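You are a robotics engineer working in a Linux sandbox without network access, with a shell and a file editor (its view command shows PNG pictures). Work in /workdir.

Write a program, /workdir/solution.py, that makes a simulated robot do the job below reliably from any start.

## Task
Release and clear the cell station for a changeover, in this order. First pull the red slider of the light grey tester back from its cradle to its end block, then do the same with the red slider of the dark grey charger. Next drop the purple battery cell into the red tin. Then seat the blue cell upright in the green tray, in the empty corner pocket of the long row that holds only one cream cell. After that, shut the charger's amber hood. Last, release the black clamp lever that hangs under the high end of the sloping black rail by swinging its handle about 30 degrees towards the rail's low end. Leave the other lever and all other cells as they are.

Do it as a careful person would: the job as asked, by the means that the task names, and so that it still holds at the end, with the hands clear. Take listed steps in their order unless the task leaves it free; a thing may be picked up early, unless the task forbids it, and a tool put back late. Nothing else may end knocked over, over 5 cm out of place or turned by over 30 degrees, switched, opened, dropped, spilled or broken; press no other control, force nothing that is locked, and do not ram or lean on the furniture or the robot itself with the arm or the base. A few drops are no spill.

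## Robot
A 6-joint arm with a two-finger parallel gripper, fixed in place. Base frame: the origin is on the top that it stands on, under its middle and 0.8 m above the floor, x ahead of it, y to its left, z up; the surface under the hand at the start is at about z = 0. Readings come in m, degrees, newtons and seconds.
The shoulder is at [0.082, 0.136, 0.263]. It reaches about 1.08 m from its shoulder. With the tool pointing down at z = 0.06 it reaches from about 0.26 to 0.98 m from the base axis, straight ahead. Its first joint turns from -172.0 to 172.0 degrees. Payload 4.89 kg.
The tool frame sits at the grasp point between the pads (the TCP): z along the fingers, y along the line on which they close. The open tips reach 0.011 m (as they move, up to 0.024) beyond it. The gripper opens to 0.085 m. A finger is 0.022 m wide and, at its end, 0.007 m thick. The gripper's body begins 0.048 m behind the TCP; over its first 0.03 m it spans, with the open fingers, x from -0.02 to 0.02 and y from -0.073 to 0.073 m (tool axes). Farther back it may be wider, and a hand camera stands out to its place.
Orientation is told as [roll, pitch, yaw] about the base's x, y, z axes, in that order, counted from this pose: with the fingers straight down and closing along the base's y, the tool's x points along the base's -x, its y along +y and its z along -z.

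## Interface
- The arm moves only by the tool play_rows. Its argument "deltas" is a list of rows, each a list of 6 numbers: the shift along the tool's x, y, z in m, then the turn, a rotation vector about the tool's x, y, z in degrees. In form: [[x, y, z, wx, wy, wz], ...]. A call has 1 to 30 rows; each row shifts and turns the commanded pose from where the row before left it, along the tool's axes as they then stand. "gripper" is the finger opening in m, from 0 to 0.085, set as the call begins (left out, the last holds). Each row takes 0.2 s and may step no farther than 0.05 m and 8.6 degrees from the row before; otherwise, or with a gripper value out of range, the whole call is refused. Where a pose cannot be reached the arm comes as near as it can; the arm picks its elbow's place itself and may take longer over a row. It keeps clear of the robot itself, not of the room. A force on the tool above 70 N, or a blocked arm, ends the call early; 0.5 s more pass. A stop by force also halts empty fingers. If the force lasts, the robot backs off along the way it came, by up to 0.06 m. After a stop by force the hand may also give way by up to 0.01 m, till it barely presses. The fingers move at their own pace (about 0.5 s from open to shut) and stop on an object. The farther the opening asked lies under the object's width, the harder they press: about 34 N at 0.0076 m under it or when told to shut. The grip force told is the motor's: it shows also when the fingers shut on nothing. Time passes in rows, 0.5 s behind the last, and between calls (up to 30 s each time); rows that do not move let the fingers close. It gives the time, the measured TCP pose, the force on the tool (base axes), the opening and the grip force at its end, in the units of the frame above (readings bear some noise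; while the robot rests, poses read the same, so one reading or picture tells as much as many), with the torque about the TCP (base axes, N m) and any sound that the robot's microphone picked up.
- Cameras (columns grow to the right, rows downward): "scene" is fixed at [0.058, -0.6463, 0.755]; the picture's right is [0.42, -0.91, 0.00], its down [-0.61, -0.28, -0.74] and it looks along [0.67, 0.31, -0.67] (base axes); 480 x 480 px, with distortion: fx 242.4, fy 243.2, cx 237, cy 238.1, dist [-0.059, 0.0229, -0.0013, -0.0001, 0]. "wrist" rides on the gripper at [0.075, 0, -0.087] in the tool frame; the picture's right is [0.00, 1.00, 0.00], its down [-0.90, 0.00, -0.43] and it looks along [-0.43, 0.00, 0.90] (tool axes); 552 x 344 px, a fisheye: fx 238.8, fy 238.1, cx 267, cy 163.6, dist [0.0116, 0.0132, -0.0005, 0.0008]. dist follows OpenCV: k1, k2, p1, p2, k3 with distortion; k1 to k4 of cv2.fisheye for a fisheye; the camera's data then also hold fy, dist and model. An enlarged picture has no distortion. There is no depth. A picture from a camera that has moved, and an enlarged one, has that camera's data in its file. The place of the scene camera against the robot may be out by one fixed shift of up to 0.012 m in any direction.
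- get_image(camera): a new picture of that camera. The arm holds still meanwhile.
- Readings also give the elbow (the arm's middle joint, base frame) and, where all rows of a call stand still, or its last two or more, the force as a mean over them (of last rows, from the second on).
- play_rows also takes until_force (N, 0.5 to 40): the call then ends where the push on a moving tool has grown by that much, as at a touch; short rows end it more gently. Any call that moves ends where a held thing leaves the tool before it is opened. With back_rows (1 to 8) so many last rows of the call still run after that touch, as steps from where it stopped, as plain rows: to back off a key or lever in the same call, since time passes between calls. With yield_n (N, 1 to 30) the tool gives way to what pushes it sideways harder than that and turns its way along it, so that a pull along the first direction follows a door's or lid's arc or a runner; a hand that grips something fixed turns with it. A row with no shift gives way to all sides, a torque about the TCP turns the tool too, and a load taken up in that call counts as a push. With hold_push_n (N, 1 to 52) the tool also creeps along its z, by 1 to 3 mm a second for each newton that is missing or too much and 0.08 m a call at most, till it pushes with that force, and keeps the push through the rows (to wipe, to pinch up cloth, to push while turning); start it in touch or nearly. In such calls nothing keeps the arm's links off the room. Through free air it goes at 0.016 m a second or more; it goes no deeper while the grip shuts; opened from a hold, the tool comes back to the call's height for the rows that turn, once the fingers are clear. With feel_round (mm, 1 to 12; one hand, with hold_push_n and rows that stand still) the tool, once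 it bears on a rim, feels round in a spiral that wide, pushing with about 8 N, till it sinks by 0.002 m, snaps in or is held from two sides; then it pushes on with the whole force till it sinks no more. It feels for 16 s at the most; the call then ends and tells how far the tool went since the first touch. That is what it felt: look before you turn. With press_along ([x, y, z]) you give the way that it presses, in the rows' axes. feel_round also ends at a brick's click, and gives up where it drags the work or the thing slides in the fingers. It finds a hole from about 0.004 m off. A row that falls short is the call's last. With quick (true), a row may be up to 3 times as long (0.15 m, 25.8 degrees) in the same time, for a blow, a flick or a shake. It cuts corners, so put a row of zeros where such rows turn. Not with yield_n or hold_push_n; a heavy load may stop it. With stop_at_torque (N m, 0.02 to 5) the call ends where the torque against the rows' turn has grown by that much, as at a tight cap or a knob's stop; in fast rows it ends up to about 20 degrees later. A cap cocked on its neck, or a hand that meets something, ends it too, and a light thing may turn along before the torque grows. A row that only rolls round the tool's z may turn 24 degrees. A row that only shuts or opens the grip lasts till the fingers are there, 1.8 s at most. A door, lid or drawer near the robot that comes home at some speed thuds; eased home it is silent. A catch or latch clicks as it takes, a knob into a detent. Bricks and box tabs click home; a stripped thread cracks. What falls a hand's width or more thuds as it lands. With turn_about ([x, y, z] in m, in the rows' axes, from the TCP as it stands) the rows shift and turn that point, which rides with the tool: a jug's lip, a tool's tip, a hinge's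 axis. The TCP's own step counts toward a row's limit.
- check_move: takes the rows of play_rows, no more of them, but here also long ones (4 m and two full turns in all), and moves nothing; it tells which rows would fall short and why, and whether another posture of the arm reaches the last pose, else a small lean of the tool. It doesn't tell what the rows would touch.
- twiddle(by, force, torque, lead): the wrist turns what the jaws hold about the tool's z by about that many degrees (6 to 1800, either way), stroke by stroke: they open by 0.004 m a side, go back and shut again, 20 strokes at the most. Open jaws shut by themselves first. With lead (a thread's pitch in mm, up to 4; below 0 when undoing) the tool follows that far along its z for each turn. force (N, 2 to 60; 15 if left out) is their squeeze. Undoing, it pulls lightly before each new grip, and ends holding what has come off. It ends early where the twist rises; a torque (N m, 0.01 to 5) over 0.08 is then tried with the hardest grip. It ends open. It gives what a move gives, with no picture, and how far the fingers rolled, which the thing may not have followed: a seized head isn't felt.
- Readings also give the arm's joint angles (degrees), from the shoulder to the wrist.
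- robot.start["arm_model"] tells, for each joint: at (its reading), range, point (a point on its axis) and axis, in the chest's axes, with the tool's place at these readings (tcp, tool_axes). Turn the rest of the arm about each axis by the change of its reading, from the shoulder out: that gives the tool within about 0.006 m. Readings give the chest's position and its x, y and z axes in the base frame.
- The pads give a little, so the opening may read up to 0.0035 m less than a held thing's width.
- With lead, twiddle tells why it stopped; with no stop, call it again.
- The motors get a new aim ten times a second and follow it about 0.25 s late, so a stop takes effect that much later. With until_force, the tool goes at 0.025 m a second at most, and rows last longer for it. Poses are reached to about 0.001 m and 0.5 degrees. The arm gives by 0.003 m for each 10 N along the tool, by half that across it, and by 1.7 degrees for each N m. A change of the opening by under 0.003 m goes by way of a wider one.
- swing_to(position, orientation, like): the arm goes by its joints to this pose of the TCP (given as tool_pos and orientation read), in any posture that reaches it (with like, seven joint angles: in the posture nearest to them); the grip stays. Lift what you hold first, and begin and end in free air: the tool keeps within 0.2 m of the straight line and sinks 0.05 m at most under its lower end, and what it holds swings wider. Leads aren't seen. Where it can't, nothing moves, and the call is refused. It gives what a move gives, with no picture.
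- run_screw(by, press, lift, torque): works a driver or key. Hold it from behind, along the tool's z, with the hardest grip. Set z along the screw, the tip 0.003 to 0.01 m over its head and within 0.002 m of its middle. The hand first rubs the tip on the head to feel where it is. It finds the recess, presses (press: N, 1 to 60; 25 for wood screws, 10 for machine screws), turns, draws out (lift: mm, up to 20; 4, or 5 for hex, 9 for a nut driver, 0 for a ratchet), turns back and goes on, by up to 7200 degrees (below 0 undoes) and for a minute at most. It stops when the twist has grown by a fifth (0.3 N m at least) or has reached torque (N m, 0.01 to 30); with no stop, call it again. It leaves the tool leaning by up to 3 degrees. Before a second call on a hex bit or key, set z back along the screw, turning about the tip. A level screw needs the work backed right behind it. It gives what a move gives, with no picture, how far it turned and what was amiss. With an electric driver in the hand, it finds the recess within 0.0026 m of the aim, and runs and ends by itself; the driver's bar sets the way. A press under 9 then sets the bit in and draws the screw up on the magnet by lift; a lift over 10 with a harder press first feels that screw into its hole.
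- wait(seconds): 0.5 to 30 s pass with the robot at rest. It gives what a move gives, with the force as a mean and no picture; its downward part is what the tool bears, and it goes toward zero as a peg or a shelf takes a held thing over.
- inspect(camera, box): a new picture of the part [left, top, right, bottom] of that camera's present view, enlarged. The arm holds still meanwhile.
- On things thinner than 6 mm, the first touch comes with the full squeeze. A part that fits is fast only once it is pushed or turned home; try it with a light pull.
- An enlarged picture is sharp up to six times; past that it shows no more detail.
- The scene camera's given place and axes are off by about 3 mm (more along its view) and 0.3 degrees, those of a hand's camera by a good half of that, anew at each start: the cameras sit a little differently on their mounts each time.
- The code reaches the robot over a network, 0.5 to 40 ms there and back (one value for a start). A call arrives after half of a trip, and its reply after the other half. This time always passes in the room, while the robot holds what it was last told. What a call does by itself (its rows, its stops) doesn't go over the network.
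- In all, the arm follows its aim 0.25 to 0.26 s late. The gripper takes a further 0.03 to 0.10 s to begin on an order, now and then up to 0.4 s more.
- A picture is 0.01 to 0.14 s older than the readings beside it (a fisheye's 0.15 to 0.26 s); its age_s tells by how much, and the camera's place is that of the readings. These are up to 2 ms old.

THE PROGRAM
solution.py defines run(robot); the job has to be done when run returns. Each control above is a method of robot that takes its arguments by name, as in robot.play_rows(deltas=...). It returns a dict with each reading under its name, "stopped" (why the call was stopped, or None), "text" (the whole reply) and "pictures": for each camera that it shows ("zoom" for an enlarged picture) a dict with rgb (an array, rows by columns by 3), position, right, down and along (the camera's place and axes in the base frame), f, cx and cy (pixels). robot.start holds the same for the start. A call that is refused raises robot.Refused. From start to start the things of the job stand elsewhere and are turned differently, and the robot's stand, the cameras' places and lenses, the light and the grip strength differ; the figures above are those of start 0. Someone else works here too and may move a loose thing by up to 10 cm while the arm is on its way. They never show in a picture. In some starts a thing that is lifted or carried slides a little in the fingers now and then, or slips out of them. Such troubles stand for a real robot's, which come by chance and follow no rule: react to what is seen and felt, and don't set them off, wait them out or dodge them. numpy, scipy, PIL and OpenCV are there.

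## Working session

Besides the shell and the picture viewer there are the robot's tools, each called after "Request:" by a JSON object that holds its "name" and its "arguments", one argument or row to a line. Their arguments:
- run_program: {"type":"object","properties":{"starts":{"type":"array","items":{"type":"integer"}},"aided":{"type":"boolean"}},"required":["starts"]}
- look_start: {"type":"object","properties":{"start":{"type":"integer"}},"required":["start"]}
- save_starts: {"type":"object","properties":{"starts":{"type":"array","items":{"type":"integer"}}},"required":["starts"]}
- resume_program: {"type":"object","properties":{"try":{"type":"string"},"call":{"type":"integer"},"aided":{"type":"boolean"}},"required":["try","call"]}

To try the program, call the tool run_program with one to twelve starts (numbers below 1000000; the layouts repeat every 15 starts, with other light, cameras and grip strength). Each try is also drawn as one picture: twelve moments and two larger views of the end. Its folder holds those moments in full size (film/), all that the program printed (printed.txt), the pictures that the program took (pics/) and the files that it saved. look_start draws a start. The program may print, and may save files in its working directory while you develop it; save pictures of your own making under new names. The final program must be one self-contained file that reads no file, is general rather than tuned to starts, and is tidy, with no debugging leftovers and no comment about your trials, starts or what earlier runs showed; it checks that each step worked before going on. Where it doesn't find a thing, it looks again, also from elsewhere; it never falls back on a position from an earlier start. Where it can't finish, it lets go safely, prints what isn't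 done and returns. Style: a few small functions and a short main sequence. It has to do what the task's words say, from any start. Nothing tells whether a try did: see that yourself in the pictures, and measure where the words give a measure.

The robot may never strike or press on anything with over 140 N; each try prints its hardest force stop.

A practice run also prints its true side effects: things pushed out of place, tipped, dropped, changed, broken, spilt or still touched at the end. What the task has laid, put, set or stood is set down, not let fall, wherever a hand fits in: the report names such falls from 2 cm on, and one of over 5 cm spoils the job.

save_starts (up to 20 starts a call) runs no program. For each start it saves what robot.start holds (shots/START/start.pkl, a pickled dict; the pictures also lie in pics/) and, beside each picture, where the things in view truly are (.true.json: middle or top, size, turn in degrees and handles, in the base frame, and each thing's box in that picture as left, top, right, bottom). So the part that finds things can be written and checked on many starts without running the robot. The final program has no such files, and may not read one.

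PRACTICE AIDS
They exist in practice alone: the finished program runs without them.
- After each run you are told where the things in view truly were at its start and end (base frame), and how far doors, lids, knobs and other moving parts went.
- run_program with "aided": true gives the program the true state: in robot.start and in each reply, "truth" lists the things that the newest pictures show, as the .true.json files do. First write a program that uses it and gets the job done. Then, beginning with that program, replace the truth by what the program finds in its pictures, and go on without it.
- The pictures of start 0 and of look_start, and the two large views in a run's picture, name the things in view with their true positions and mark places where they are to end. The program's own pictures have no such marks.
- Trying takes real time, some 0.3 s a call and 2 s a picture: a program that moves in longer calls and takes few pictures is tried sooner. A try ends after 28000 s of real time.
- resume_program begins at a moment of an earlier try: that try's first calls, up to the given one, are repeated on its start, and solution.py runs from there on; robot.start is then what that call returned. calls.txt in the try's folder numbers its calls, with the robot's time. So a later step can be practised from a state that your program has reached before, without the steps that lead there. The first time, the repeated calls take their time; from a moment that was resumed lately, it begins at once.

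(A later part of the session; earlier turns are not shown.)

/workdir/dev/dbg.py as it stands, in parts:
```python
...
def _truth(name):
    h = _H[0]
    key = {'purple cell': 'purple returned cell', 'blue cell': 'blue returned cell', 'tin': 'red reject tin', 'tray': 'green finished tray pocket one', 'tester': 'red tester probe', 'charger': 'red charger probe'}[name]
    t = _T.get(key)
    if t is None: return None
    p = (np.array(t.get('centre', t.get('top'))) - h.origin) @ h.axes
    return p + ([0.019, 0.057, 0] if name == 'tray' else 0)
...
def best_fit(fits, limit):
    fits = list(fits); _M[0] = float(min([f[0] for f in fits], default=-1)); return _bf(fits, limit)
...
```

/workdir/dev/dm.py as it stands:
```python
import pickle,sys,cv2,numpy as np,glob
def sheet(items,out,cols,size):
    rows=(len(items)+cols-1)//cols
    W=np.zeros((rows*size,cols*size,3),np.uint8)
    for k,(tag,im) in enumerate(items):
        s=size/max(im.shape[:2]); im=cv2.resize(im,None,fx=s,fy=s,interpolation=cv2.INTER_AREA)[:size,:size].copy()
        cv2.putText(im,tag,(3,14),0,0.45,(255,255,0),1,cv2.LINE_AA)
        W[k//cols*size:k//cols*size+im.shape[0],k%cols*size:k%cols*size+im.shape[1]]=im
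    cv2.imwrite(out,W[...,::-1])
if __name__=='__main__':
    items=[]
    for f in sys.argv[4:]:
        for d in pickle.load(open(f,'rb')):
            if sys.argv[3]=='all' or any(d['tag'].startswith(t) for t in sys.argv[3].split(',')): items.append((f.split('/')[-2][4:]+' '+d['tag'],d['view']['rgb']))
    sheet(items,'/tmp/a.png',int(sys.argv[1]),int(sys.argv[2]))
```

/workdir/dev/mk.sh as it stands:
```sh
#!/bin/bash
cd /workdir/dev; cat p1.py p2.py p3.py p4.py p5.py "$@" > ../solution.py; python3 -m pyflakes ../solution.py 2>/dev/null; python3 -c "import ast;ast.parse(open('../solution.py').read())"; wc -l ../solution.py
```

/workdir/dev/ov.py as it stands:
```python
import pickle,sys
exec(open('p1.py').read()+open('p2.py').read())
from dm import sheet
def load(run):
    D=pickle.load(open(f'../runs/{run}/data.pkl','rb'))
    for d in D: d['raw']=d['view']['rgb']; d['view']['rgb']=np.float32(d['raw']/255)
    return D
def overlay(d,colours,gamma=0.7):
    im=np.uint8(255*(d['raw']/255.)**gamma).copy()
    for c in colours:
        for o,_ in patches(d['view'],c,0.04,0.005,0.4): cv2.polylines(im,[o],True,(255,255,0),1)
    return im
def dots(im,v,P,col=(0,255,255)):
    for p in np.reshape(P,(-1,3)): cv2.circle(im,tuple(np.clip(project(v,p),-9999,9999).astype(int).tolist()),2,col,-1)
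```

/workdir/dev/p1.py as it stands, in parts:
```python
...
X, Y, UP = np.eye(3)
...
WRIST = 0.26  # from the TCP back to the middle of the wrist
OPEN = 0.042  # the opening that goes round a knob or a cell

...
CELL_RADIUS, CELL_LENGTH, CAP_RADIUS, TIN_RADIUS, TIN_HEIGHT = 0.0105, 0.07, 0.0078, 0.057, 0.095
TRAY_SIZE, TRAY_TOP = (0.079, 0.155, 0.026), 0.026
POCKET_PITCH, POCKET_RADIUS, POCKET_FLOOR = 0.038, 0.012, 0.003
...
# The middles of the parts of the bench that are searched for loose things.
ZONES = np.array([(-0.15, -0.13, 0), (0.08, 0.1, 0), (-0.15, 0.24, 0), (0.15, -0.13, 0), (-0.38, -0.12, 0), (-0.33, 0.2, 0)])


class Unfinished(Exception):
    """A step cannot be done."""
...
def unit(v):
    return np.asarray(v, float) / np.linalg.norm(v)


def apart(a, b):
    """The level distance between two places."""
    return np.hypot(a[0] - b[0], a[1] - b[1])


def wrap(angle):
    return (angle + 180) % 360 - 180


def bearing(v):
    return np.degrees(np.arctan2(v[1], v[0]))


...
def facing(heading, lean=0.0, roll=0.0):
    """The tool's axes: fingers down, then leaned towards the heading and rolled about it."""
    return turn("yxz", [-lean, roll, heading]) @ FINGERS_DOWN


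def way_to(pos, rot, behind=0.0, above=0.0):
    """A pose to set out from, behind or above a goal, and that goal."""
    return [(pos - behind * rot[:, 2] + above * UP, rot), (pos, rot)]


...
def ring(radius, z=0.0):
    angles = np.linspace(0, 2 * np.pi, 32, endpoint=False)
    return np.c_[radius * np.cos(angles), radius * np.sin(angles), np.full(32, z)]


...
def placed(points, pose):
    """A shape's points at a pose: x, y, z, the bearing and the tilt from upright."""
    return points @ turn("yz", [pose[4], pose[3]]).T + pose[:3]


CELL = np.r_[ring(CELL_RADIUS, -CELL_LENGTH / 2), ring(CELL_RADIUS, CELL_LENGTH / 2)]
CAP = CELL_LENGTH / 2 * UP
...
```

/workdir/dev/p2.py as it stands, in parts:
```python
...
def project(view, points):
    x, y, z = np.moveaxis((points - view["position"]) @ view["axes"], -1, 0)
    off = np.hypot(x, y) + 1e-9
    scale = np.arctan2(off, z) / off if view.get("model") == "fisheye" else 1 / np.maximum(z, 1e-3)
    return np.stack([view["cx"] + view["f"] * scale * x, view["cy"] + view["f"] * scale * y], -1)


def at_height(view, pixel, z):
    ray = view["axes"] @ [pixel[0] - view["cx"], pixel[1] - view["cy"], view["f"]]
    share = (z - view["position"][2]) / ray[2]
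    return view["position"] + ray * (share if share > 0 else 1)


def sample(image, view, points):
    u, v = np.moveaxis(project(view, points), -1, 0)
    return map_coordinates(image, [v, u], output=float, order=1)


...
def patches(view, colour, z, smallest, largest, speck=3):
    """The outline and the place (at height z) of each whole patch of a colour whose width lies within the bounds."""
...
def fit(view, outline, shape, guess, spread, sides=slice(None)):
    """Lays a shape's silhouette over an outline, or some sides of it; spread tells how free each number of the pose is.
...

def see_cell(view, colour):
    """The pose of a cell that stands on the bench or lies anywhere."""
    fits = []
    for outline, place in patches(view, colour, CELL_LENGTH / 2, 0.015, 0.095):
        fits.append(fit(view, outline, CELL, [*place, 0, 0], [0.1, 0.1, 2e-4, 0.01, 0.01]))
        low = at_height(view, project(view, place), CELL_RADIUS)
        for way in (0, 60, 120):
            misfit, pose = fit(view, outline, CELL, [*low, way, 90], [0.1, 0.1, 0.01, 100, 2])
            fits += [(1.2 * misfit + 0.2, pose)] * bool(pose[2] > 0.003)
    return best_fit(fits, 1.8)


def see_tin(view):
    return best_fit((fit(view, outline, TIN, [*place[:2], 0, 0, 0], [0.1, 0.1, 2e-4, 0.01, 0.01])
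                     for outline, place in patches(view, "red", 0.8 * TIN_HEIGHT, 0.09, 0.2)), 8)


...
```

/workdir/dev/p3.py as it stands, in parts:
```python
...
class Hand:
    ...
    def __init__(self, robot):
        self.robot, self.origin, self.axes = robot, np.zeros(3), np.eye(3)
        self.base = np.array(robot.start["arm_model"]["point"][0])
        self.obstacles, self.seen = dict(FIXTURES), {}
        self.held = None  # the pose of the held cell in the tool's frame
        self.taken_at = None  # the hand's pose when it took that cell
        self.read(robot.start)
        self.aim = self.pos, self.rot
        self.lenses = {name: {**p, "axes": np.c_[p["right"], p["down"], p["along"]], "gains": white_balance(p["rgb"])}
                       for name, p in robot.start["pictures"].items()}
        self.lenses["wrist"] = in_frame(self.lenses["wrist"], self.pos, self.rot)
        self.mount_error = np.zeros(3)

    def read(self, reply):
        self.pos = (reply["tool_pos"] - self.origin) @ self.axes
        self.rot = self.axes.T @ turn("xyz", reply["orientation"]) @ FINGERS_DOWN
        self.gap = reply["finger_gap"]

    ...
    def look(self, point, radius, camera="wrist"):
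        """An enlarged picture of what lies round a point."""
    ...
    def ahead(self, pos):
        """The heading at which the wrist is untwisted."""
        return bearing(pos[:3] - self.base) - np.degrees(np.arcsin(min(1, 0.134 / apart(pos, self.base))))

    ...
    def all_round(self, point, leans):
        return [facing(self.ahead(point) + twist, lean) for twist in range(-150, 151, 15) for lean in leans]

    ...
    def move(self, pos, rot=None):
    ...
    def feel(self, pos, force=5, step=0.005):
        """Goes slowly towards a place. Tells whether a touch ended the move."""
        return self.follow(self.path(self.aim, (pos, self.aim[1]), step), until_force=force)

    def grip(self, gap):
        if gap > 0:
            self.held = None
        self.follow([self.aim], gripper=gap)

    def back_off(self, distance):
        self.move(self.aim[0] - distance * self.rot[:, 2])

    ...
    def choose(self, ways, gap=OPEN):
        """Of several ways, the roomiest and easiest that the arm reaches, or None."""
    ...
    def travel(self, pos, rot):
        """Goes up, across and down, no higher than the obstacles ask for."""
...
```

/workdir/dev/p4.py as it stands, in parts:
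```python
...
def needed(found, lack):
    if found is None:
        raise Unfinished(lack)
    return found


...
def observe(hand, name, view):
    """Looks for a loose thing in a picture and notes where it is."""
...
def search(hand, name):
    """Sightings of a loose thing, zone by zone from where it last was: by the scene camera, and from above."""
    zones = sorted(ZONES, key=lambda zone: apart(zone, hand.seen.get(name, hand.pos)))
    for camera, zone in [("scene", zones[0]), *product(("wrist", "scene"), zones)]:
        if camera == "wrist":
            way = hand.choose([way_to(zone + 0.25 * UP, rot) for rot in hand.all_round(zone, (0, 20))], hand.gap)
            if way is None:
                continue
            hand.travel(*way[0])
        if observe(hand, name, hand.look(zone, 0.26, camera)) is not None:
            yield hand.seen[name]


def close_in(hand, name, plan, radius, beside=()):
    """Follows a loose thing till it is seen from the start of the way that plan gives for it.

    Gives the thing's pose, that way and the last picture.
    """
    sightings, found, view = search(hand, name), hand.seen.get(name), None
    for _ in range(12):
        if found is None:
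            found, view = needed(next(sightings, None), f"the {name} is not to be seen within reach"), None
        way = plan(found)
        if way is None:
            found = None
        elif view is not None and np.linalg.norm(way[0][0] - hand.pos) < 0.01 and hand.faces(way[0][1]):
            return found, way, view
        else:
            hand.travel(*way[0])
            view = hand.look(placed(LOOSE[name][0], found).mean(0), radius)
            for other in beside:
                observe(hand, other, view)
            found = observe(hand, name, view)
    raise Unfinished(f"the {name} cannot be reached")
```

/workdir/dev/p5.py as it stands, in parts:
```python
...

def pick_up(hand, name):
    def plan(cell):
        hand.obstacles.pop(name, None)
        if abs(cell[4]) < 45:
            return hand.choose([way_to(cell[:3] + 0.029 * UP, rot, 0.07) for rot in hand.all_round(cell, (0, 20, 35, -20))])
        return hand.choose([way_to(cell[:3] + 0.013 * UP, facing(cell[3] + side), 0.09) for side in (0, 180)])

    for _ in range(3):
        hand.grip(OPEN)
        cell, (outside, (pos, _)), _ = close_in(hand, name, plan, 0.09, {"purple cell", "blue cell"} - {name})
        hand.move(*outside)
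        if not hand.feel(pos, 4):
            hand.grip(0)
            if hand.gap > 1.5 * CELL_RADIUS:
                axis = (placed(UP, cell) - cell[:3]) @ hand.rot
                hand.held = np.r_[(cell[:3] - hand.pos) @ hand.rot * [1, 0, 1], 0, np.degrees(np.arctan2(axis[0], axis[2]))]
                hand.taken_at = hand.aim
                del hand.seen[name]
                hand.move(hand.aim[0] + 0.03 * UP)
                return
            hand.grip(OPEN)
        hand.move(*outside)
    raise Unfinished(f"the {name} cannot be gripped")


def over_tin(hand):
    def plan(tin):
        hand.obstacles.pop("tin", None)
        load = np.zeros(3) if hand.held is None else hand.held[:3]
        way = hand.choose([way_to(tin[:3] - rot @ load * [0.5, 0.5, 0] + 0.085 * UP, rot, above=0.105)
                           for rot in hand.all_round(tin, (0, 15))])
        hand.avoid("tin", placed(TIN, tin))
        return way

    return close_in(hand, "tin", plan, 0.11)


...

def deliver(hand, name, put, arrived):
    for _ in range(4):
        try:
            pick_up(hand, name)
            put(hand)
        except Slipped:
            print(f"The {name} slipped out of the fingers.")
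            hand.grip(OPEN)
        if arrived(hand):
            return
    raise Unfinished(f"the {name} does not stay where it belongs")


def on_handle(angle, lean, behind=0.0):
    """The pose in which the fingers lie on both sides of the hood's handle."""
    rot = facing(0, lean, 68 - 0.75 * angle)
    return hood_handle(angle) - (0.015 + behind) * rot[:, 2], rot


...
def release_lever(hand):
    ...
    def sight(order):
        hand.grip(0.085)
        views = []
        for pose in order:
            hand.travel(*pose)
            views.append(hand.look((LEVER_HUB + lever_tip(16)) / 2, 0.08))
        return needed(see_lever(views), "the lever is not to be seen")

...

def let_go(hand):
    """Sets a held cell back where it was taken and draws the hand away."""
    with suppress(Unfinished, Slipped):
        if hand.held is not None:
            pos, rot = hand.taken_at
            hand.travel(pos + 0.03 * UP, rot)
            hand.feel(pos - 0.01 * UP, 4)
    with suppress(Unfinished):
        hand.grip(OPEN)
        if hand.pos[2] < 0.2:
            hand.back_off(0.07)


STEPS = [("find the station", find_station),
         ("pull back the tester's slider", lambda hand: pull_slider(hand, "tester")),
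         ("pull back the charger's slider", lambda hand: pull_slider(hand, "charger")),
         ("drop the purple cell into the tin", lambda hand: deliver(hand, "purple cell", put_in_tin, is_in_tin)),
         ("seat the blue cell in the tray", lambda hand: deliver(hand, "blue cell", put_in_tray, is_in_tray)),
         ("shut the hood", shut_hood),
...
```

View /tmp/a.png

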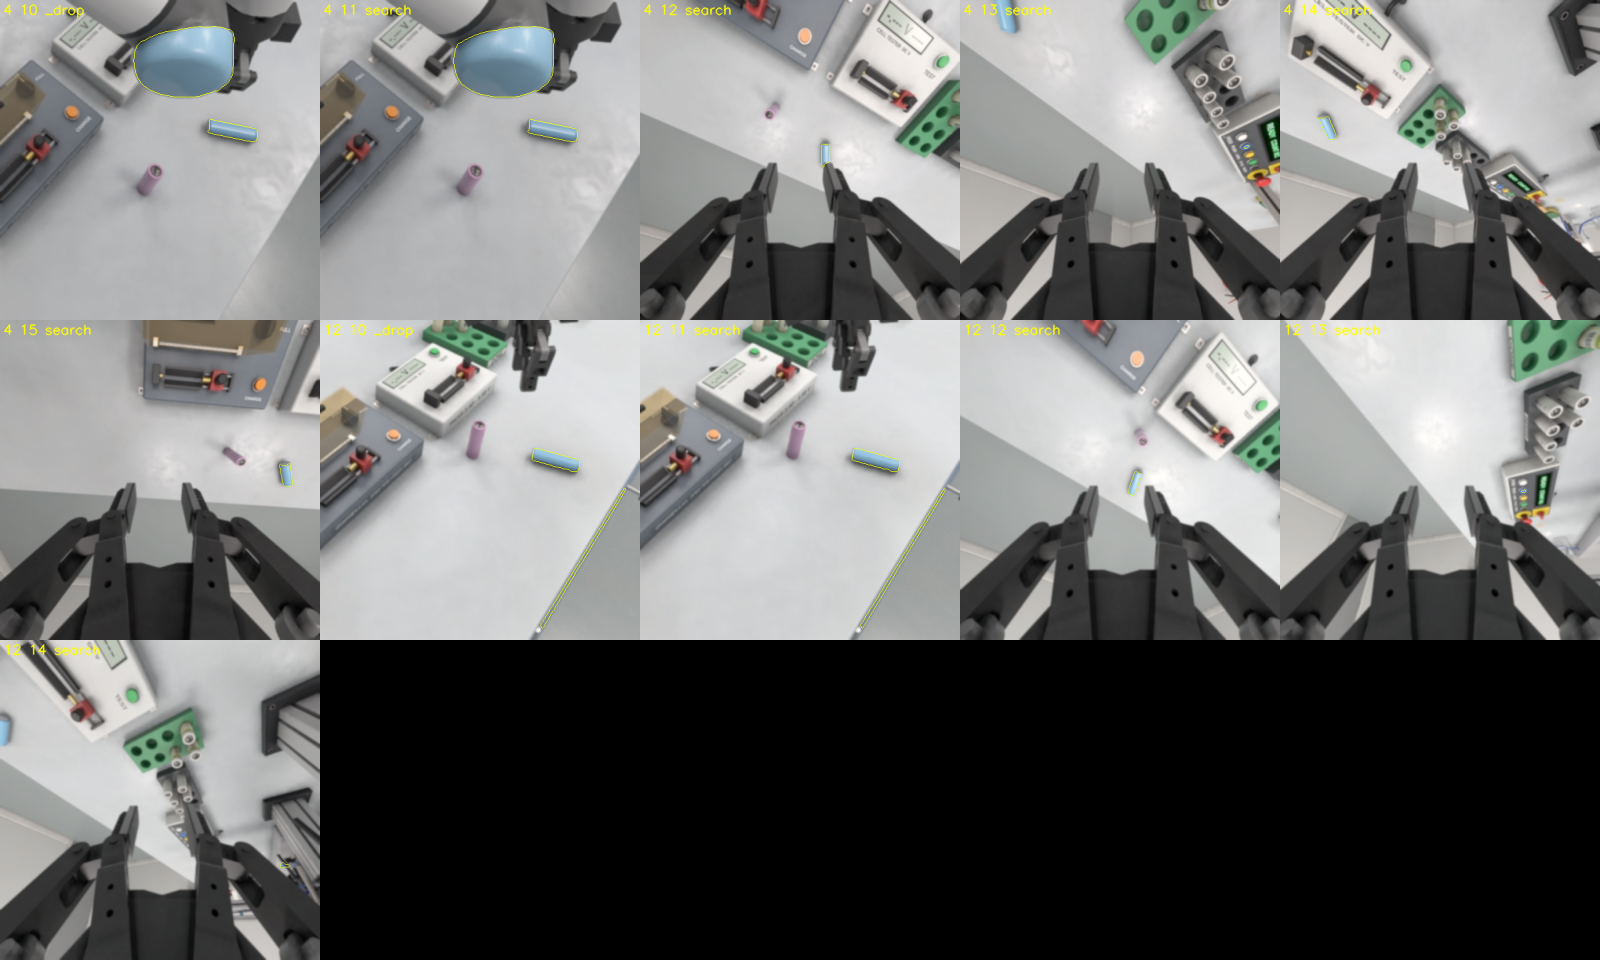

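```bash
cd /workdir/dev; python3 - <<'E'
exec(open('ov.py').read())
np.set_printoptions(suppress=True,precision=1,linewidth=200)
for s in (4,12):
    D=[d for d in load(f'018_start{s}') if 'search' in d['tag'] or '_drop' in d['tag']]
    for d in D[3:9]:
        v=d['view']; t=(np.array(d['T']['blue returned cell']['centre'])-d['origin'])@d['axes']
        for o,p in patches(v,'blue',CELL_RADIUS,0.015,0.095):
            if apart(p,t)>0.05: continue
            out=[]
            for sz in (0.01,1e-4):
                m,q=min((fit(v,o,CELL,[*p,w,90],[0.1,0.1,sz,100,2 if sz>0.001 else 0.01]) for w in (0,60,120)),key=lambda f:f[0])
                out.append(f'{m:.2f} {1000*(q[:3]-t)} {q[3:]}')
            print(s,d['tag'],*out,sep=' | ')
E
```

```text
4 | 11 search | 0.17 [ 18.5  -4.7 -15.2] [123.9  88.1] | 0.44 [ 8.1 -3.7 -0.5] [123.7  90. ]
4 | 12 search | 0.57 [ 14.7 -14.1 -39.3] [120.8  86.8] | 1.57 [ 2.  -2.7 -0.5] [123.5  90. ]
4 | 14 search | 0.22 [ -3.  -21.8 -17.7] [119.2  86.4] | 0.85 [ 0.8 -4.6 -0.5] [118.9  90. ]
4 | 15 search | 0.23 [ 17.7 -10.  -19. ] [123.9  86.9] | 0.98 [ 1.1 -3.8 -0.5] [-55.4  90. ]
12 | 11 search | 0.23 [ 29.5   4.2 -22.1] [114.6  87.5] | 0.67 [ 7.5  0.7 -0.5] [112.3  90. ]
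12 | 12 search | 0.17 [ 12.6 -13.8 -27.5] [113.2  87.6] | 0.93 [ 2.1 -5.1 -0.5] [113.7  90. ]
```

```bash
cd /workdir/dev; python3 - <<'E'
s=open('p2.py').read()
a=s.index('def see_cell'); b=s.index('def see_tin')
s=s[:a]+'''def see_cell(view, colour):
    """The pose of a cell that stands on the bench, or lies on the bench, the tray or a housing."""
    fits = []
    for outline, place in patches(view, colour, CELL_LENGTH / 2, 0.015, 0.095):
        if apart(place, ZONES.mean(0)) < 0.6:
            fits.append(fit(view, outline, CELL, [*place, 0, 0], [0.1, 0.1, 2e-4, 0.01, 0.01]))
            for ground, way in product((0, TRAY_TOP, HOUSING_TOP), (0, 60, 120)):
                guess = [*at_height(view, project(view, place), ground + CELL_RADIUS), way, 90]
                misfit, pose = fit(view, outline, CELL, guess, [0.1, 0.1, 1e-4, 100, 0.01])
                fits.append((misfit + 0.2, pose))
    return best_fit(fits, 1.8)


'''+s[b:]
open('p2.py','w').write(s)
s=open('p1.py').read()
s=s.replace('TRAY_SIZE, TRAY_TOP = (0.079, 0.155, 0.026), 0.026','TRAY_SIZE, TRAY_TOP, HOUSING_TOP = (0.079, 0.155, 0.026), 0.026, 0.043')
open('p1.py','w').write(s)
E
cat > q3.py <<'E'


def _drop(hand):
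    pick_up(hand, "blue cell")
    hand.travel(np.array([-0.08, -0.13, 0.175]), facing(hand.ahead(np.array([-0.08, -0.13, 0])), 6))
    hand.grip(OPEN)
    cell = next(search(hand, "blue cell"))
    for side, lean in product((0, 180), (0, -30, 30, -45)):
        rot = facing(cell[3] + side, lean)
        way = hand.choose([way_to(cell[:3] + 0.016 * UP, rot, 0.07)])
        if way:
            hand.travel(*way[0]); observe(hand, "blue cell", hand.look(cell[:3], 0.06))
STEPS[1:] = [('drop', _drop)]
E
./mk.sh dbg.py q3.py
```

```text
899 ../solution.py
```

Request:
{"name": "run_program", "arguments": {
  "starts": [4],
  "aided": true
}}

```text
start 4: the program ran to its end; ended at 43 s after 35 calls; force stops 0; side effects: none; picture: runs/019_start4/film.png
truly, at the start (base frame, m): red tester probe middle [0.607, -0.328, 0.056], slid to 0.013 (shut 0.0, open 0.013); red charger probe middle [0.316, -0.332, 0.056], slid to 0.013 (shut 0.0, open 0.013); purple returned cell middle [0.399, -0.47, 0.035], turned -152.0 degrees; red reject tin middle [0.361, -0.111, 0.048], turned 161.0 degrees; blue returned cell middle [0.45, -0.495, 0.035], turned 0.0 degrees; green finished tray pocket one top [0.721, -0.377, 0.003], turned 0.0 degrees; amber charger hood middle [0.277, -0.268, 0.093], turned to 80.0 degrees (shut 0.0, open 80.0); left black clamp lever middle [0.914, -0.05, 0.209], turned to -0.0 degrees (shut 0.0, open 32.0); green test button middle [0.628, -0.247, 0.045], slid to -0.0 (shut 0.0, open 0.003); black charge dial middle [0.378, -0.253, 0.049], turned to 0.0 degrees (shut 0.0, open 90.0); orange charge button middle [0.398, -0.33, 0.045], slid to -0.0 (shut 0.0, open 0.003); labelled cell middle [0.721, -0.263, 0.038], turned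 63.0 degrees
truly, at the end (base frame, m): red tester probe middle [0.607, -0.328, 0.056], slid to 0.013 (shut 0.0, open 0.013); red charger probe middle [0.316, -0.332, 0.056], slid to 0.013 (shut 0.0, open 0.013); purple returned cell middle [0.399, -0.47, 0.035], turned -152.0 degrees; red reject tin middle [0.361, -0.111, 0.048], turned 161.0 degrees; blue returned cell middle [0.59, -0.527, 0.024], turned 38.0 degrees; green finished tray pocket one top [0.721, -0.377, 0.003], turned 0.0 degrees; amber charger hood middle [0.277, -0.268, 0.093], turned to 80.0 degrees (shut 0.0, open 80.0); left black clamp lever middle [0.914, -0.05, 0.209], turned to -0.0 degrees (shut 0.0, open 32.0); tester contact pin middle [0.512, -0.328, 0.054], slid to -0.0 (shut 0.0, open 0.004); orange charge button middle [0.398, -0.33, 0.045], slid to -0.0 (shut 0.0, open 0.003); green test button middle [0.628, -0.247, 0.045], slid to -0.0 (shut 0.0, open 0.003); black charge dial middle [0.378, -0.253, 0.049], turned to 0.0 degrees (shut 0.0, open 90.0); green finished tray middle [0.74, -0.32, 0.013], turned 0.0 degrees; labelled cell middle [0.721, -0.263, 0.038], turned 63.0 degrees; labelled cell middle [0.759, -0.301, 0.038], turned -71.0 degrees; labelled cell middle [0.759, -0.263, 0.038], turned -46.0 degrees
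truly, parts that move: red tester probe slides from 0 (shut) to 13 (open) mm: 13 at the start, 13 to 13 on the way, 13 at the end; red charger probe slides from 0 (shut) to 13 (open) mm: 13 at the start, 13 to 13 on the way, 13 at the end; amber charger hood turns from 0 (shut) to 80 (open) degrees: 80 at the start, 80 to 80 on the way, 80 at the end; left black clamp lever turns from 0 (shut) to 32 (open) degrees: -0 at the start, -0 to -0 on the way, -0 at the end; green test button slides from 0 (shut) to 3 (open) mm: -0 at the start, -0 to -0 on the way, -0 at the end; black charge dial turns from 0 (shut) to 90 (open) degrees: 0 at the start, 0 to 0 on the way, 0 at the end; orange charge button slides from 0 (shut) to 3 (open) mm: -0 at the start, -0 to -0 on the way, -0 at the end; top left drawer slides from 0 (shut) to 380 (open) mm: 0 at the start, 0 to 0 on the way, 0 at the end
All steps are done.
```

```bash
cd /workdir/dev; sed -n '/^picked/,$p' ../runs/019_start4/log.txt | cut -c1-150; sed -i 's/    cell = next(search(hand, "blue cell"))/    hand.robot.wait(seconds=3); cell = next(search(hand, "blue cell"))/' q3.py; ./mk.sh dbg.py q3.py
```

```text
picked [ -0.4   0.   30.8   0.  180. ]
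  #32 t40 6  [-158.6 -167.6  175.5] e [-0.3 -1.1  0.5] F [-0.3 -0.5 -0.9] g 0.02 j -64 0 
  #33 t42 6  [ -78.5 -130.7  173.7] e [ 1.5 -0.7 -1.3] F [ 0.3 -0.3 -0.5] g 0.02 j -56 0 
  #34 t43 1 {'gripper': 0.042} [ -78.6 -130.8  173.8] e [ 1.  -0.6 -0.9] F [-0.9  0.2  0.3] g 0.04 j -56 0  heard: thud
 look 8 search scene
obs blue cell [  -3.2 -205.4   10.5  132.6   90. ] misfit 0.81 err [ 15.   -5.8 -13.5]
 choose None
 choose None
 choose None
 choose None
 choose None
 choose None
 choose None
 choose None
cpu 4.4
899 ../solution.py
```

Request:
{"name": "run_program", "arguments": {
  "starts": [4],
  "aided": true
}}

```text
start 4: the program ran to its end; ended at 47 s after 36 calls; force stops 0; side effects: none; picture: runs/020_start4/film.png
truly, at the start (base frame, m): red tester probe middle [0.607, -0.328, 0.056], slid to 0.013 (shut 0.0, open 0.013); red charger probe middle [0.316, -0.332, 0.056], slid to 0.013 (shut 0.0, open 0.013); purple returned cell middle [0.399, -0.47, 0.035], turned -152.0 degrees; red reject tin middle [0.361, -0.111, 0.048], turned 161.0 degrees; blue returned cell middle [0.45, -0.495, 0.035], turned 0.0 degrees; green finished tray pocket one top [0.721, -0.377, 0.003], turned 0.0 degrees; amber charger hood middle [0.277, -0.268, 0.093], turned to 80.0 degrees (shut 0.0, open 80.0); left black clamp lever middle [0.914, -0.05, 0.209], turned to -0.0 degrees (shut 0.0, open 32.0); green test button middle [0.628, -0.247, 0.045], slid to -0.0 (shut 0.0, open 0.003); black charge dial middle [0.378, -0.253, 0.049], turned to 0.0 degrees (shut 0.0, open 90.0); orange charge button middle [0.398, -0.33, 0.045], slid to -0.0 (shut 0.0, open 0.003); labelled cell middle [0.721, -0.263, 0.038], turned 63.0 degrees
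truly, at the end (base frame, m): red tester probe middle [0.607, -0.328, 0.056], slid to 0.013 (shut 0.0, open 0.013); red charger probe middle [0.316, -0.332, 0.056], slid to 0.013 (shut 0.0, open 0.013); purple returned cell middle [0.399, -0.47, 0.035], turned -152.0 degrees; red reject tin middle [0.361, -0.111, 0.048], turned 161.0 degrees; blue returned cell middle [0.552, -0.506, 0.011], turned 24.0 degrees; green finished tray pocket one top [0.721, -0.377, 0.003], turned 0.0 degrees; amber charger hood middle [0.277, -0.268, 0.093], turned to 80.0 degrees (shut 0.0, open 80.0); left black clamp lever middle [0.914, -0.05, 0.209], turned to -0.0 degrees (shut 0.0, open 32.0); tester contact pin middle [0.512, -0.328, 0.054], slid to -0.0 (shut 0.0, open 0.004); orange charge button middle [0.398, -0.33, 0.045], slid to -0.0 (shut 0.0, open 0.003); green test button middle [0.628, -0.247, 0.045], slid to -0.0 (shut 0.0, open 0.003); black charge dial middle [0.378, -0.253, 0.049], turned to 0.0 degrees (shut 0.0, open 90.0); green finished tray middle [0.74, -0.32, 0.013], turned 0.0 degrees; labelled cell middle [0.721, -0.263, 0.038], turned 63.0 degrees; labelled cell middle [0.759, -0.301, 0.038], turned -71.0 degrees; labelled cell middle [0.759, -0.263, 0.038], turned -46.0 degrees
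truly, parts that move: red tester probe slides from 0 (shut) to 13 (open) mm: 13 at the start, 13 to 13 on the way, 13 at the end; red charger probe slides from 0 (shut) to 13 (open) mm: 13 at the start, 13 to 13 on the way, 13 at the end; amber charger hood turns from 0 (shut) to 80 (open) degrees: 80 at the start, 80 to 80 on the way, 80 at the end; left black clamp lever turns from 0 (shut) to 32 (open) degrees: -0 at the start, -0 to -0 on the way, -0 at the end; green test button slides from 0 (shut) to 3 (open) mm: -0 at the start, -0 to -0 on the way, -0 at the end; black charge dial turns from 0 (shut) to 90 (open) degrees: 0 at the start, 0 to 0 on the way, 0 at the end; orange charge button slides from 0 (shut) to 3 (open) mm: -0 at the start, -0 to -0 on the way, -0 at the end; top left drawer slides from 0 (shut) to 380 (open) mm: 0 at the start, 0 to 0 on the way, 0 at the end
All steps are done.
```

```bash
cd /workdir/dev; sed -i 's/        rot = facing(cell\[3\] + side, lean)/        rot = facing(cell[3] + side, lean); hand.obstacles.pop("blue cell", None)/' q3.py; ./mk.sh dbg.py q3.py
```

```text
899 ../solution.py
```

Request:
{"name": "run_program", "arguments": {
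  "starts": [4],
  "aided": true
}}

```text
start 4: the program ran to its end; ended at 60 s after 49 calls; force stops 0; side effects: none; picture: runs/021_start4/film.png
truly, at the start (base frame, m): red tester probe middle [0.607, -0.328, 0.056], slid to 0.013 (shut 0.0, open 0.013); red charger probe middle [0.316, -0.332, 0.056], slid to 0.013 (shut 0.0, open 0.013); purple returned cell middle [0.399, -0.47, 0.035], turned -152.0 degrees; red reject tin middle [0.361, -0.111, 0.048], turned 161.0 degrees; blue returned cell middle [0.45, -0.495, 0.035], turned 0.0 degrees; green finished tray pocket one top [0.721, -0.377, 0.003], turned 0.0 degrees; amber charger hood middle [0.277, -0.268, 0.093], turned to 80.0 degrees (shut 0.0, open 80.0); left black clamp lever middle [0.914, -0.05, 0.209], turned to -0.0 degrees (shut 0.0, open 32.0); green test button middle [0.628, -0.247, 0.045], slid to -0.0 (shut 0.0, open 0.003); black charge dial middle [0.378, -0.253, 0.049], turned to 0.0 degrees (shut 0.0, open 90.0); orange charge button middle [0.398, -0.33, 0.045], slid to -0.0 (shut 0.0, open 0.003); labelled cell middle [0.721, -0.263, 0.038], turned 63.0 degrees
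truly, at the end (base frame, m): red tester probe middle [0.607, -0.328, 0.056], slid to 0.013 (shut 0.0, open 0.013); red charger probe middle [0.316, -0.332, 0.056], slid to 0.013 (shut 0.0, open 0.013); purple returned cell middle [0.399, -0.47, 0.035], turned -152.0 degrees; red reject tin middle [0.361, -0.111, 0.048], turned 161.0 degrees; blue returned cell middle [0.559, -0.507, 0.011], turned 31.0 degrees; green finished tray pocket one top [0.721, -0.377, 0.003], turned 0.0 degrees; amber charger hood middle [0.277, -0.268, 0.093], turned to 80.0 degrees (shut 0.0, open 80.0); left black clamp lever middle [0.914, -0.05, 0.209], turned to -0.0 degrees (shut 0.0, open 32.0); green finished tray middle [0.74, -0.32, 0.013], turned 0.0 degrees; labelled cell middle [0.759, -0.301, 0.038], turned -71.0 degrees; black charge dial middle [0.378, -0.253, 0.049], turned to 0.0 degrees (shut 0.0, open 90.0); new cell middle [0.833, -0.356, 0.038], turned -20.0 degrees; new cell middle [0.833, -0.318, 0.038], turned -141.0 degrees; new cell middle [0.871, -0.356, 0.038], turned -176.0 degrees; new cell middle [0.871, -0.318, 0.038], turned 136.0 degrees; black infeed tray middle [0.89, -0.337, 0.013], turned 0.0 degrees
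truly, parts that move: red tester probe slides from 0 (shut) to 13 (open) mm: 13 at the start, 13 to 13 on the way, 13 at the end; red charger probe slides from 0 (shut) to 13 (open) mm: 13 at the start, 13 to 13 on the way, 13 at the end; amber charger hood turns from 0 (shut) to 80 (open) degrees: 80 at the start, 80 to 80 on the way, 80 at the end; left black clamp lever turns from 0 (shut) to 32 (open) degrees: -0 at the start, -0 to -0 on the way, -0 at the end; green test button slides from 0 (shut) to 3 (open) mm: -0 at the start, -0 to -0 on the way, -0 at the end; black charge dial turns from 0 (shut) to 90 (open) degrees: 0 at the start, 0 to 0 on the way, 0 at the end; orange charge button slides from 0 (shut) to 3 (open) mm: -0 at the start, -0 to -0 on the way, -0 at the end; top left drawer slides from 0 (shut) to 380 (open) mm: 0 at the start, 0 to 0 on the way, 0 at the end
All steps are done.
```

```bash
cd /workdir/dev; sed -n '/^picked/,$p' ../runs/021_start4/log.txt | grep -E 'obs|choose' | cut -c1-150; python3 - <<'E'
exec(open('ov.py').read())
items=[(d['tag'],overlay(d,['blue'],0.9)) for d in load('021_start4') if '_drop' in d['tag']]
sheet(items,'/tmp/a.png',4,350)
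E
```

```text
obs blue cell [ -41.4 -183.1   10.5  123.6   90. ] misfit 0.68 err [ 7.9 -3.5 -0.5]
 choose None
 choose None
 choose None
 choose None
 choose [ -41.4 -183.1   26.5] head -56 lean 0 room 6
obs blue cell [ -48.9 -179.6   10.5  121.    90. ] misfit 0.58 err [ 0.4  0.1 -0.5]
 choose [ -41.4 -183.1   26.5] head -56 lean -30 room 8
obs blue cell [ -49.5 -179.1   10.5  121.1   90. ] misfit 0.57 err [-0.3  0.6 -0.5]
 choose [ -41.4 -183.1   26.5] head -56 lean 30 room 8
obs blue cell [ -48.9 -179.4   10.5  121.    90. ] misfit 0.46 err [ 0.3  0.2 -0.5]
 choose None
```

View /tmp/a.png

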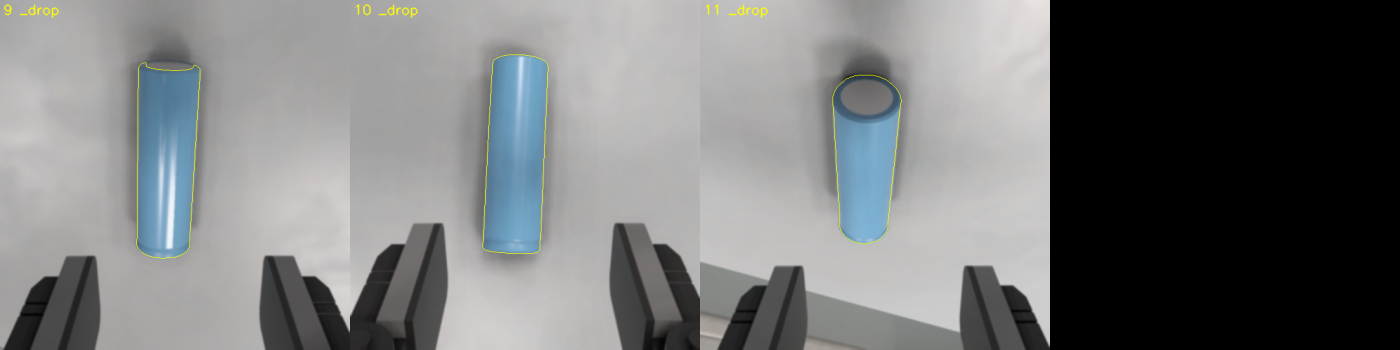

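```bash
cd /workdir/dev; python3 - <<'E'
exec(open('ov.py').read())
np.set_printoptions(suppress=True,precision=0,linewidth=250)
rows=[]
for d in load('021_start4'):
    if '_drop' not in d['tag']: continue
    v=d['view']; c=see_cell(v,'blue'); ax=placed(UP,c)-c[:3]
    to=v['position']-c[:3]; n=unit(to-ax*(to@ax)); s=np.cross(ax,n)
    zs=np.arange(-0.038,0.0381,0.00025); an=np.radians(np.linspace(-70,70,57))
    P=c[:3]+zs[None,:,None]*ax+CELL_RADIUS*(np.cos(an)[:,None,None]*n+np.sin(an)[:,None,None]*s)
    im=np.stack([sample(v['rgb'][...,k],v,P) for k in range(3)],-1); rows.append(im)
    L=np.log(im[...,1])[6:-6]; dd=np.abs(L[:,6:]+L[:,:-6]-2*L[:,3:-3]).mean(0); z=zs[3:-3]
    print(c[3],'neg',1000*dd[(z>-0.0345)&(z<-0.026)][::2],'pos',1000*dd[(z<0.0345)&(z>0.026)][::-2])
im=np.vstack(rows); cv2.imwrite('/tmp/a.png',cv2.resize(np.uint8(255*im.clip(0,1))[...,::-1],None,fx=3,fy=2,interpolation=cv2.INTER_CUBIC))
E
```

```text
121.04435243628723 neg [44. 62. 45. 61. 20. 22. 19. 78. 81. 54. 71. 42.  8.  4.  3.  4.  4.] pos [67. 25.  8.  7.  8.  6.  7.  6.  6.  5.  6.  6.  6.  6.  5.  7.  7.]
121.10750227030177 neg [40. 85. 57. 13. 25. 38. 56. 81. 37. 34. 30.  7.  4.  5.  6.  4.  5.] pos [ 34. 104.  41.   6.   5.   5.   5.   5.   3.   4.   3.   6.   5.   5.   5.   6.   5.]
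120.95661607687543 neg [33. 28.  9. 33. 30. 15. 20. 32. 30. 14. 17. 17. 10.  6.  3.  2.  2.] pos [159. 120.  19.   5.   4.   6.   5.   4.   4.   4.   4.   3.   3.   4.   4.   4.   4.]
```

View /tmp/a.png

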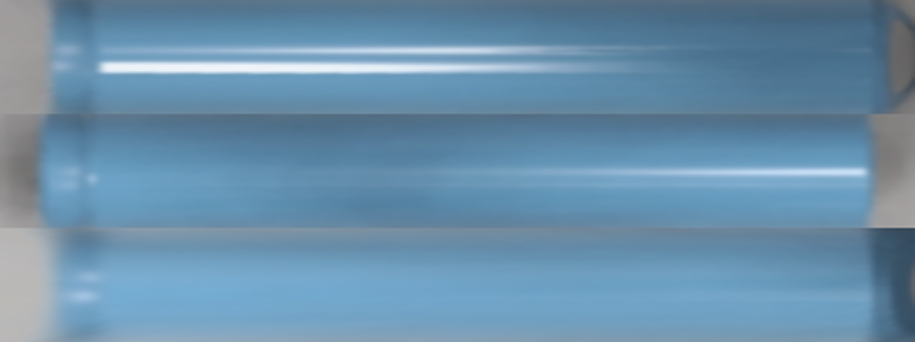

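```bash
cd /workdir/dev; python3 - <<'E'
def sub(f,a,b):
    s=open(f).read(); assert s.count(a)==1,(f,a,s.count(a)); open(f,'w').write(s.replace(a,b))
def between(f,a,b,new):
    s=open(f).read(); i=s.index(a); j=s.index(b); open(f,'w').write(s[:i]+new+s[j:])
between('p2.py','def see_cell','def see_tin','''def groove(view, cell, end):
    """How plainly one end of a lying cell shows the crimp that runs round it below its cap."""
    side = ring(CELL_RADIUS)[np.argsort(placed(ring(1), cell) @ (view["position"] - cell[:3]))[-9:]]
    heights = end * np.linspace(0.0287, 0.0322, 15)
    light = np.log(sample(view["rgb"][..., 1], view, placed(side + np.outer(heights, UP)[:, None], cell)) + 0.02)
    return abs(light[6:] + light[:-6] - 2 * light[3:-3]).mean()


def see_cell(view, colour):
    """The pose of a cell that stands on the bench, or lies on the bench, the tray or a housing."""
    fits = []
    for outline, place in patches(view, colour, CELL_LENGTH / 2, 0.015, 0.095):
        if apart(place, ZONES.mean(0)) < 0.6:
            fits.append(fit(view, outline, CELL, [*place, 0, 0], [0.1, 0.1, 2e-4, 0.01, 0.01]))
            for ground, way in product((0, TRAY_TOP, HOUSING_TOP), (0, 60, 120)):
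                guess = [*at_height(view, project(view, place), ground + CELL_RADIUS), way, 90]
                misfit, pose = fit(view, outline, CELL, guess, [0.1, 0.1, 1e-4, 100, 0.01])
                pose[3] += 180 * (groove(view, pose, -1) > groove(view, pose, 1))
                fits.append((misfit + 0.2, pose))
    return best_fit(fits, 1.8)


''')
between('p5.py','def pick_up','def over_tin','''def way_to_cell(hand, name, cell):
    """A standing cell is taken from above; a fallen one aslant near its cap, or else across or by its ends."""
    hand.obstacles.pop(name, None)
    if cell[4] < 45:
        return hand.choose([way_to(cell[:3] + 0.029 * UP, rot, 0.07) for rot in hand.all_round(cell, (0, 20, 35, -20))])
    aslant = [way_to(placed(CAP / 2, cell) + 0.016 * UP, facing(cell[3] + 180 * (lean > 0), lean), 0.07)
              for lean in (-45, -30, 30, 45)]
    across, by_ends = ([way_to(cell[:3] + 0.015 * UP + shift * facing(cell[3] + side)[:, 0], facing(cell[3] + side), 0.09)
                        for side in sides for shift in (-0.005, 0.005)] for sides in ((0, 180), (90, 270)))
    return hand.choose(aslant) or hand.choose(across) or hand.choose(by_ends, WIDE)


def pick_up(hand, name):
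    """Grips a cell and lifts it. Tells whether it stood upright."""
    for _ in range(3):
        hand.grip(OPEN)
        cell, (outside, (pos, rot)), _ = close_in(hand, name, lambda cell: way_to_cell(hand, name, cell), 0.09)
        axis = (placed(UP, cell) - cell[:3]) @ rot
        if abs(axis[1]) > 0.5:
            hand.grip(WIDE)
        hand.move(*outside)
        if not hand.feel(pos, 4):
            hand.grip(0)
            if hand.gap > 1.5 * CELL_RADIUS:
                middle = (cell[:3] - hand.pos) @ hand.rot * [1, 0, 1]
                hand.held = np.r_[middle, (90, 90) if abs(axis[1]) > 0.5 else (0, bearing(axis[[2, 0]]))]
                del hand.seen[name]
                hand.move(hand.aim[0] + 0.03 * UP)
                return cell[4] < 45
            hand.grip(OPEN)
        hand.move(*outside)
    raise Unfinished(f"the {name} cannot be gripped")


def set_down(hand):
    """Stands the held cell on a free spot, or lays it there if the grip does not allow that. Gives its place."""
    lean = wrap(180 - hand.held[4])
    lean, height = (lean, CELL_LENGTH / 2) if abs(lean) < 70 else (0, CELL_RADIUS)
    ways = [way_to(spot + height * UP - rot @ hand.held[:3], rot, above=0.06)
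            for spot in FREE_SPOTS for rot in hand.all_round(spot, [lean])]
    outside, (pos, rot) = needed(hand.choose(ways), "there is no free spot for the cell")
    hand.travel(*outside)
    hand.feel(pos - 0.005 * UP, 3, 0.003)
    hand.grip(min(hand.gap + 0.025, WIDE))
    hand.back_off(0.07)


''')
sub('p5.py',' Gives its place."""','"""')
between('p5.py','def deliver','def on_handle','''def deliver(hand, name, put, arrived):
    """Takes a cell to where it belongs. One that has fallen is first stood up again."""
    for _ in range(8):
        try:
            if not pick_up(hand, name):
                set_down(hand)
                continue
            put(hand)
        except Slipped:
            print(f"The {name} slipped out of the fingers.")
            hand.grip(OPEN)
        if arrived(hand):
            return
    raise Unfinished(f"the {name} does not stay where it belongs")


''')
between('p5.py','def let_go','STEPS = ','''def let_go(hand):
    """Sets a held cell down and draws the hand away."""
    with suppress(Unfinished, Slipped):
        if hand.held is not None:
            return set_down(hand)
    with suppress(Unfinished):
        hand.grip(OPEN)
        if hand.pos[2] < 0.2:
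            hand.back_off(0.07)


''')
sub('p5.py','hand.grip(0.085)','hand.grip(WIDE)')
sub('p3.py','''        self.taken_at = None  # the hand's pose when it took that cell
''','')
sub('p1.py','OPEN = 0.042  # the opening that goes round a knob or a cell','OPEN, WIDE = 0.042, 0.085  # the opening that goes round a knob or a cell, and the widest')
sub('p1.py','''(-0.33, 0.2, 0)])
''','''(-0.33, 0.2, 0)])
FREE_SPOTS = np.array([(-0.1, -0.15, 0), (-0.22, -0.15, 0), (0.02, -0.15, 0)])
''')
sub('p4.py','way_to(zone + 0.25 * UP, rot)','way_to(zone - rot @ [0.08, 0, 0.27], rot)')
sub('p4.py','def close_in(hand, name, plan, radius, beside=()):','def close_in(hand, name, plan, radius):')
sub('p4.py','''            for other in beside:
                observe(hand, other, view)
''','''            if name == "purple cell":
                observe(hand, "blue cell", view)
''')
E
cat > q3.py <<'E'


_PLAN = {}
def _inject(name, at, lean, head=None):
    """Wraps the put step so that the first carry ends in a drop."""
    def put(hand, real):
        if name not in _PLAN:
            _PLAN[name] = 1
            p = np.array(at)
            hand.travel(p, facing(hand.ahead(p) + (head or 0), lean))
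            hand.grip(OPEN); L('INJECTED DROP')
            raise Slipped
        real(hand)
    return put
def _case(robot):
    rng = np.random.default_rng(int(abs(robot.start['tool_pos'][0]) * 1e4) + SEED)
    def spot(): return [rng.uniform(-0.2, 0.1), rng.uniform(-0.14, 0.0), 0.16]
    a = _inject('p', spot(), rng.uniform(-8, 8), rng.uniform(-60, 60)); b = _inject('b', spot(), rng.uniform(-8, 8), rng.uniform(-60, 60))
    STEPS[1:] = [('purple', lambda h: deliver(h, 'purple cell', lambda h: a(h, put_in_tin), is_in_tin)),
                 ('blue', lambda h: deliver(h, 'blue cell', lambda h: b(h, put_in_tray), is_in_tray))]
SEED = 0
_run2 = run
def run(robot):
    _case(robot); _run2(robot)
E
./mk.sh dbg.py q3.py
```

```text
942 ../solution.py
```

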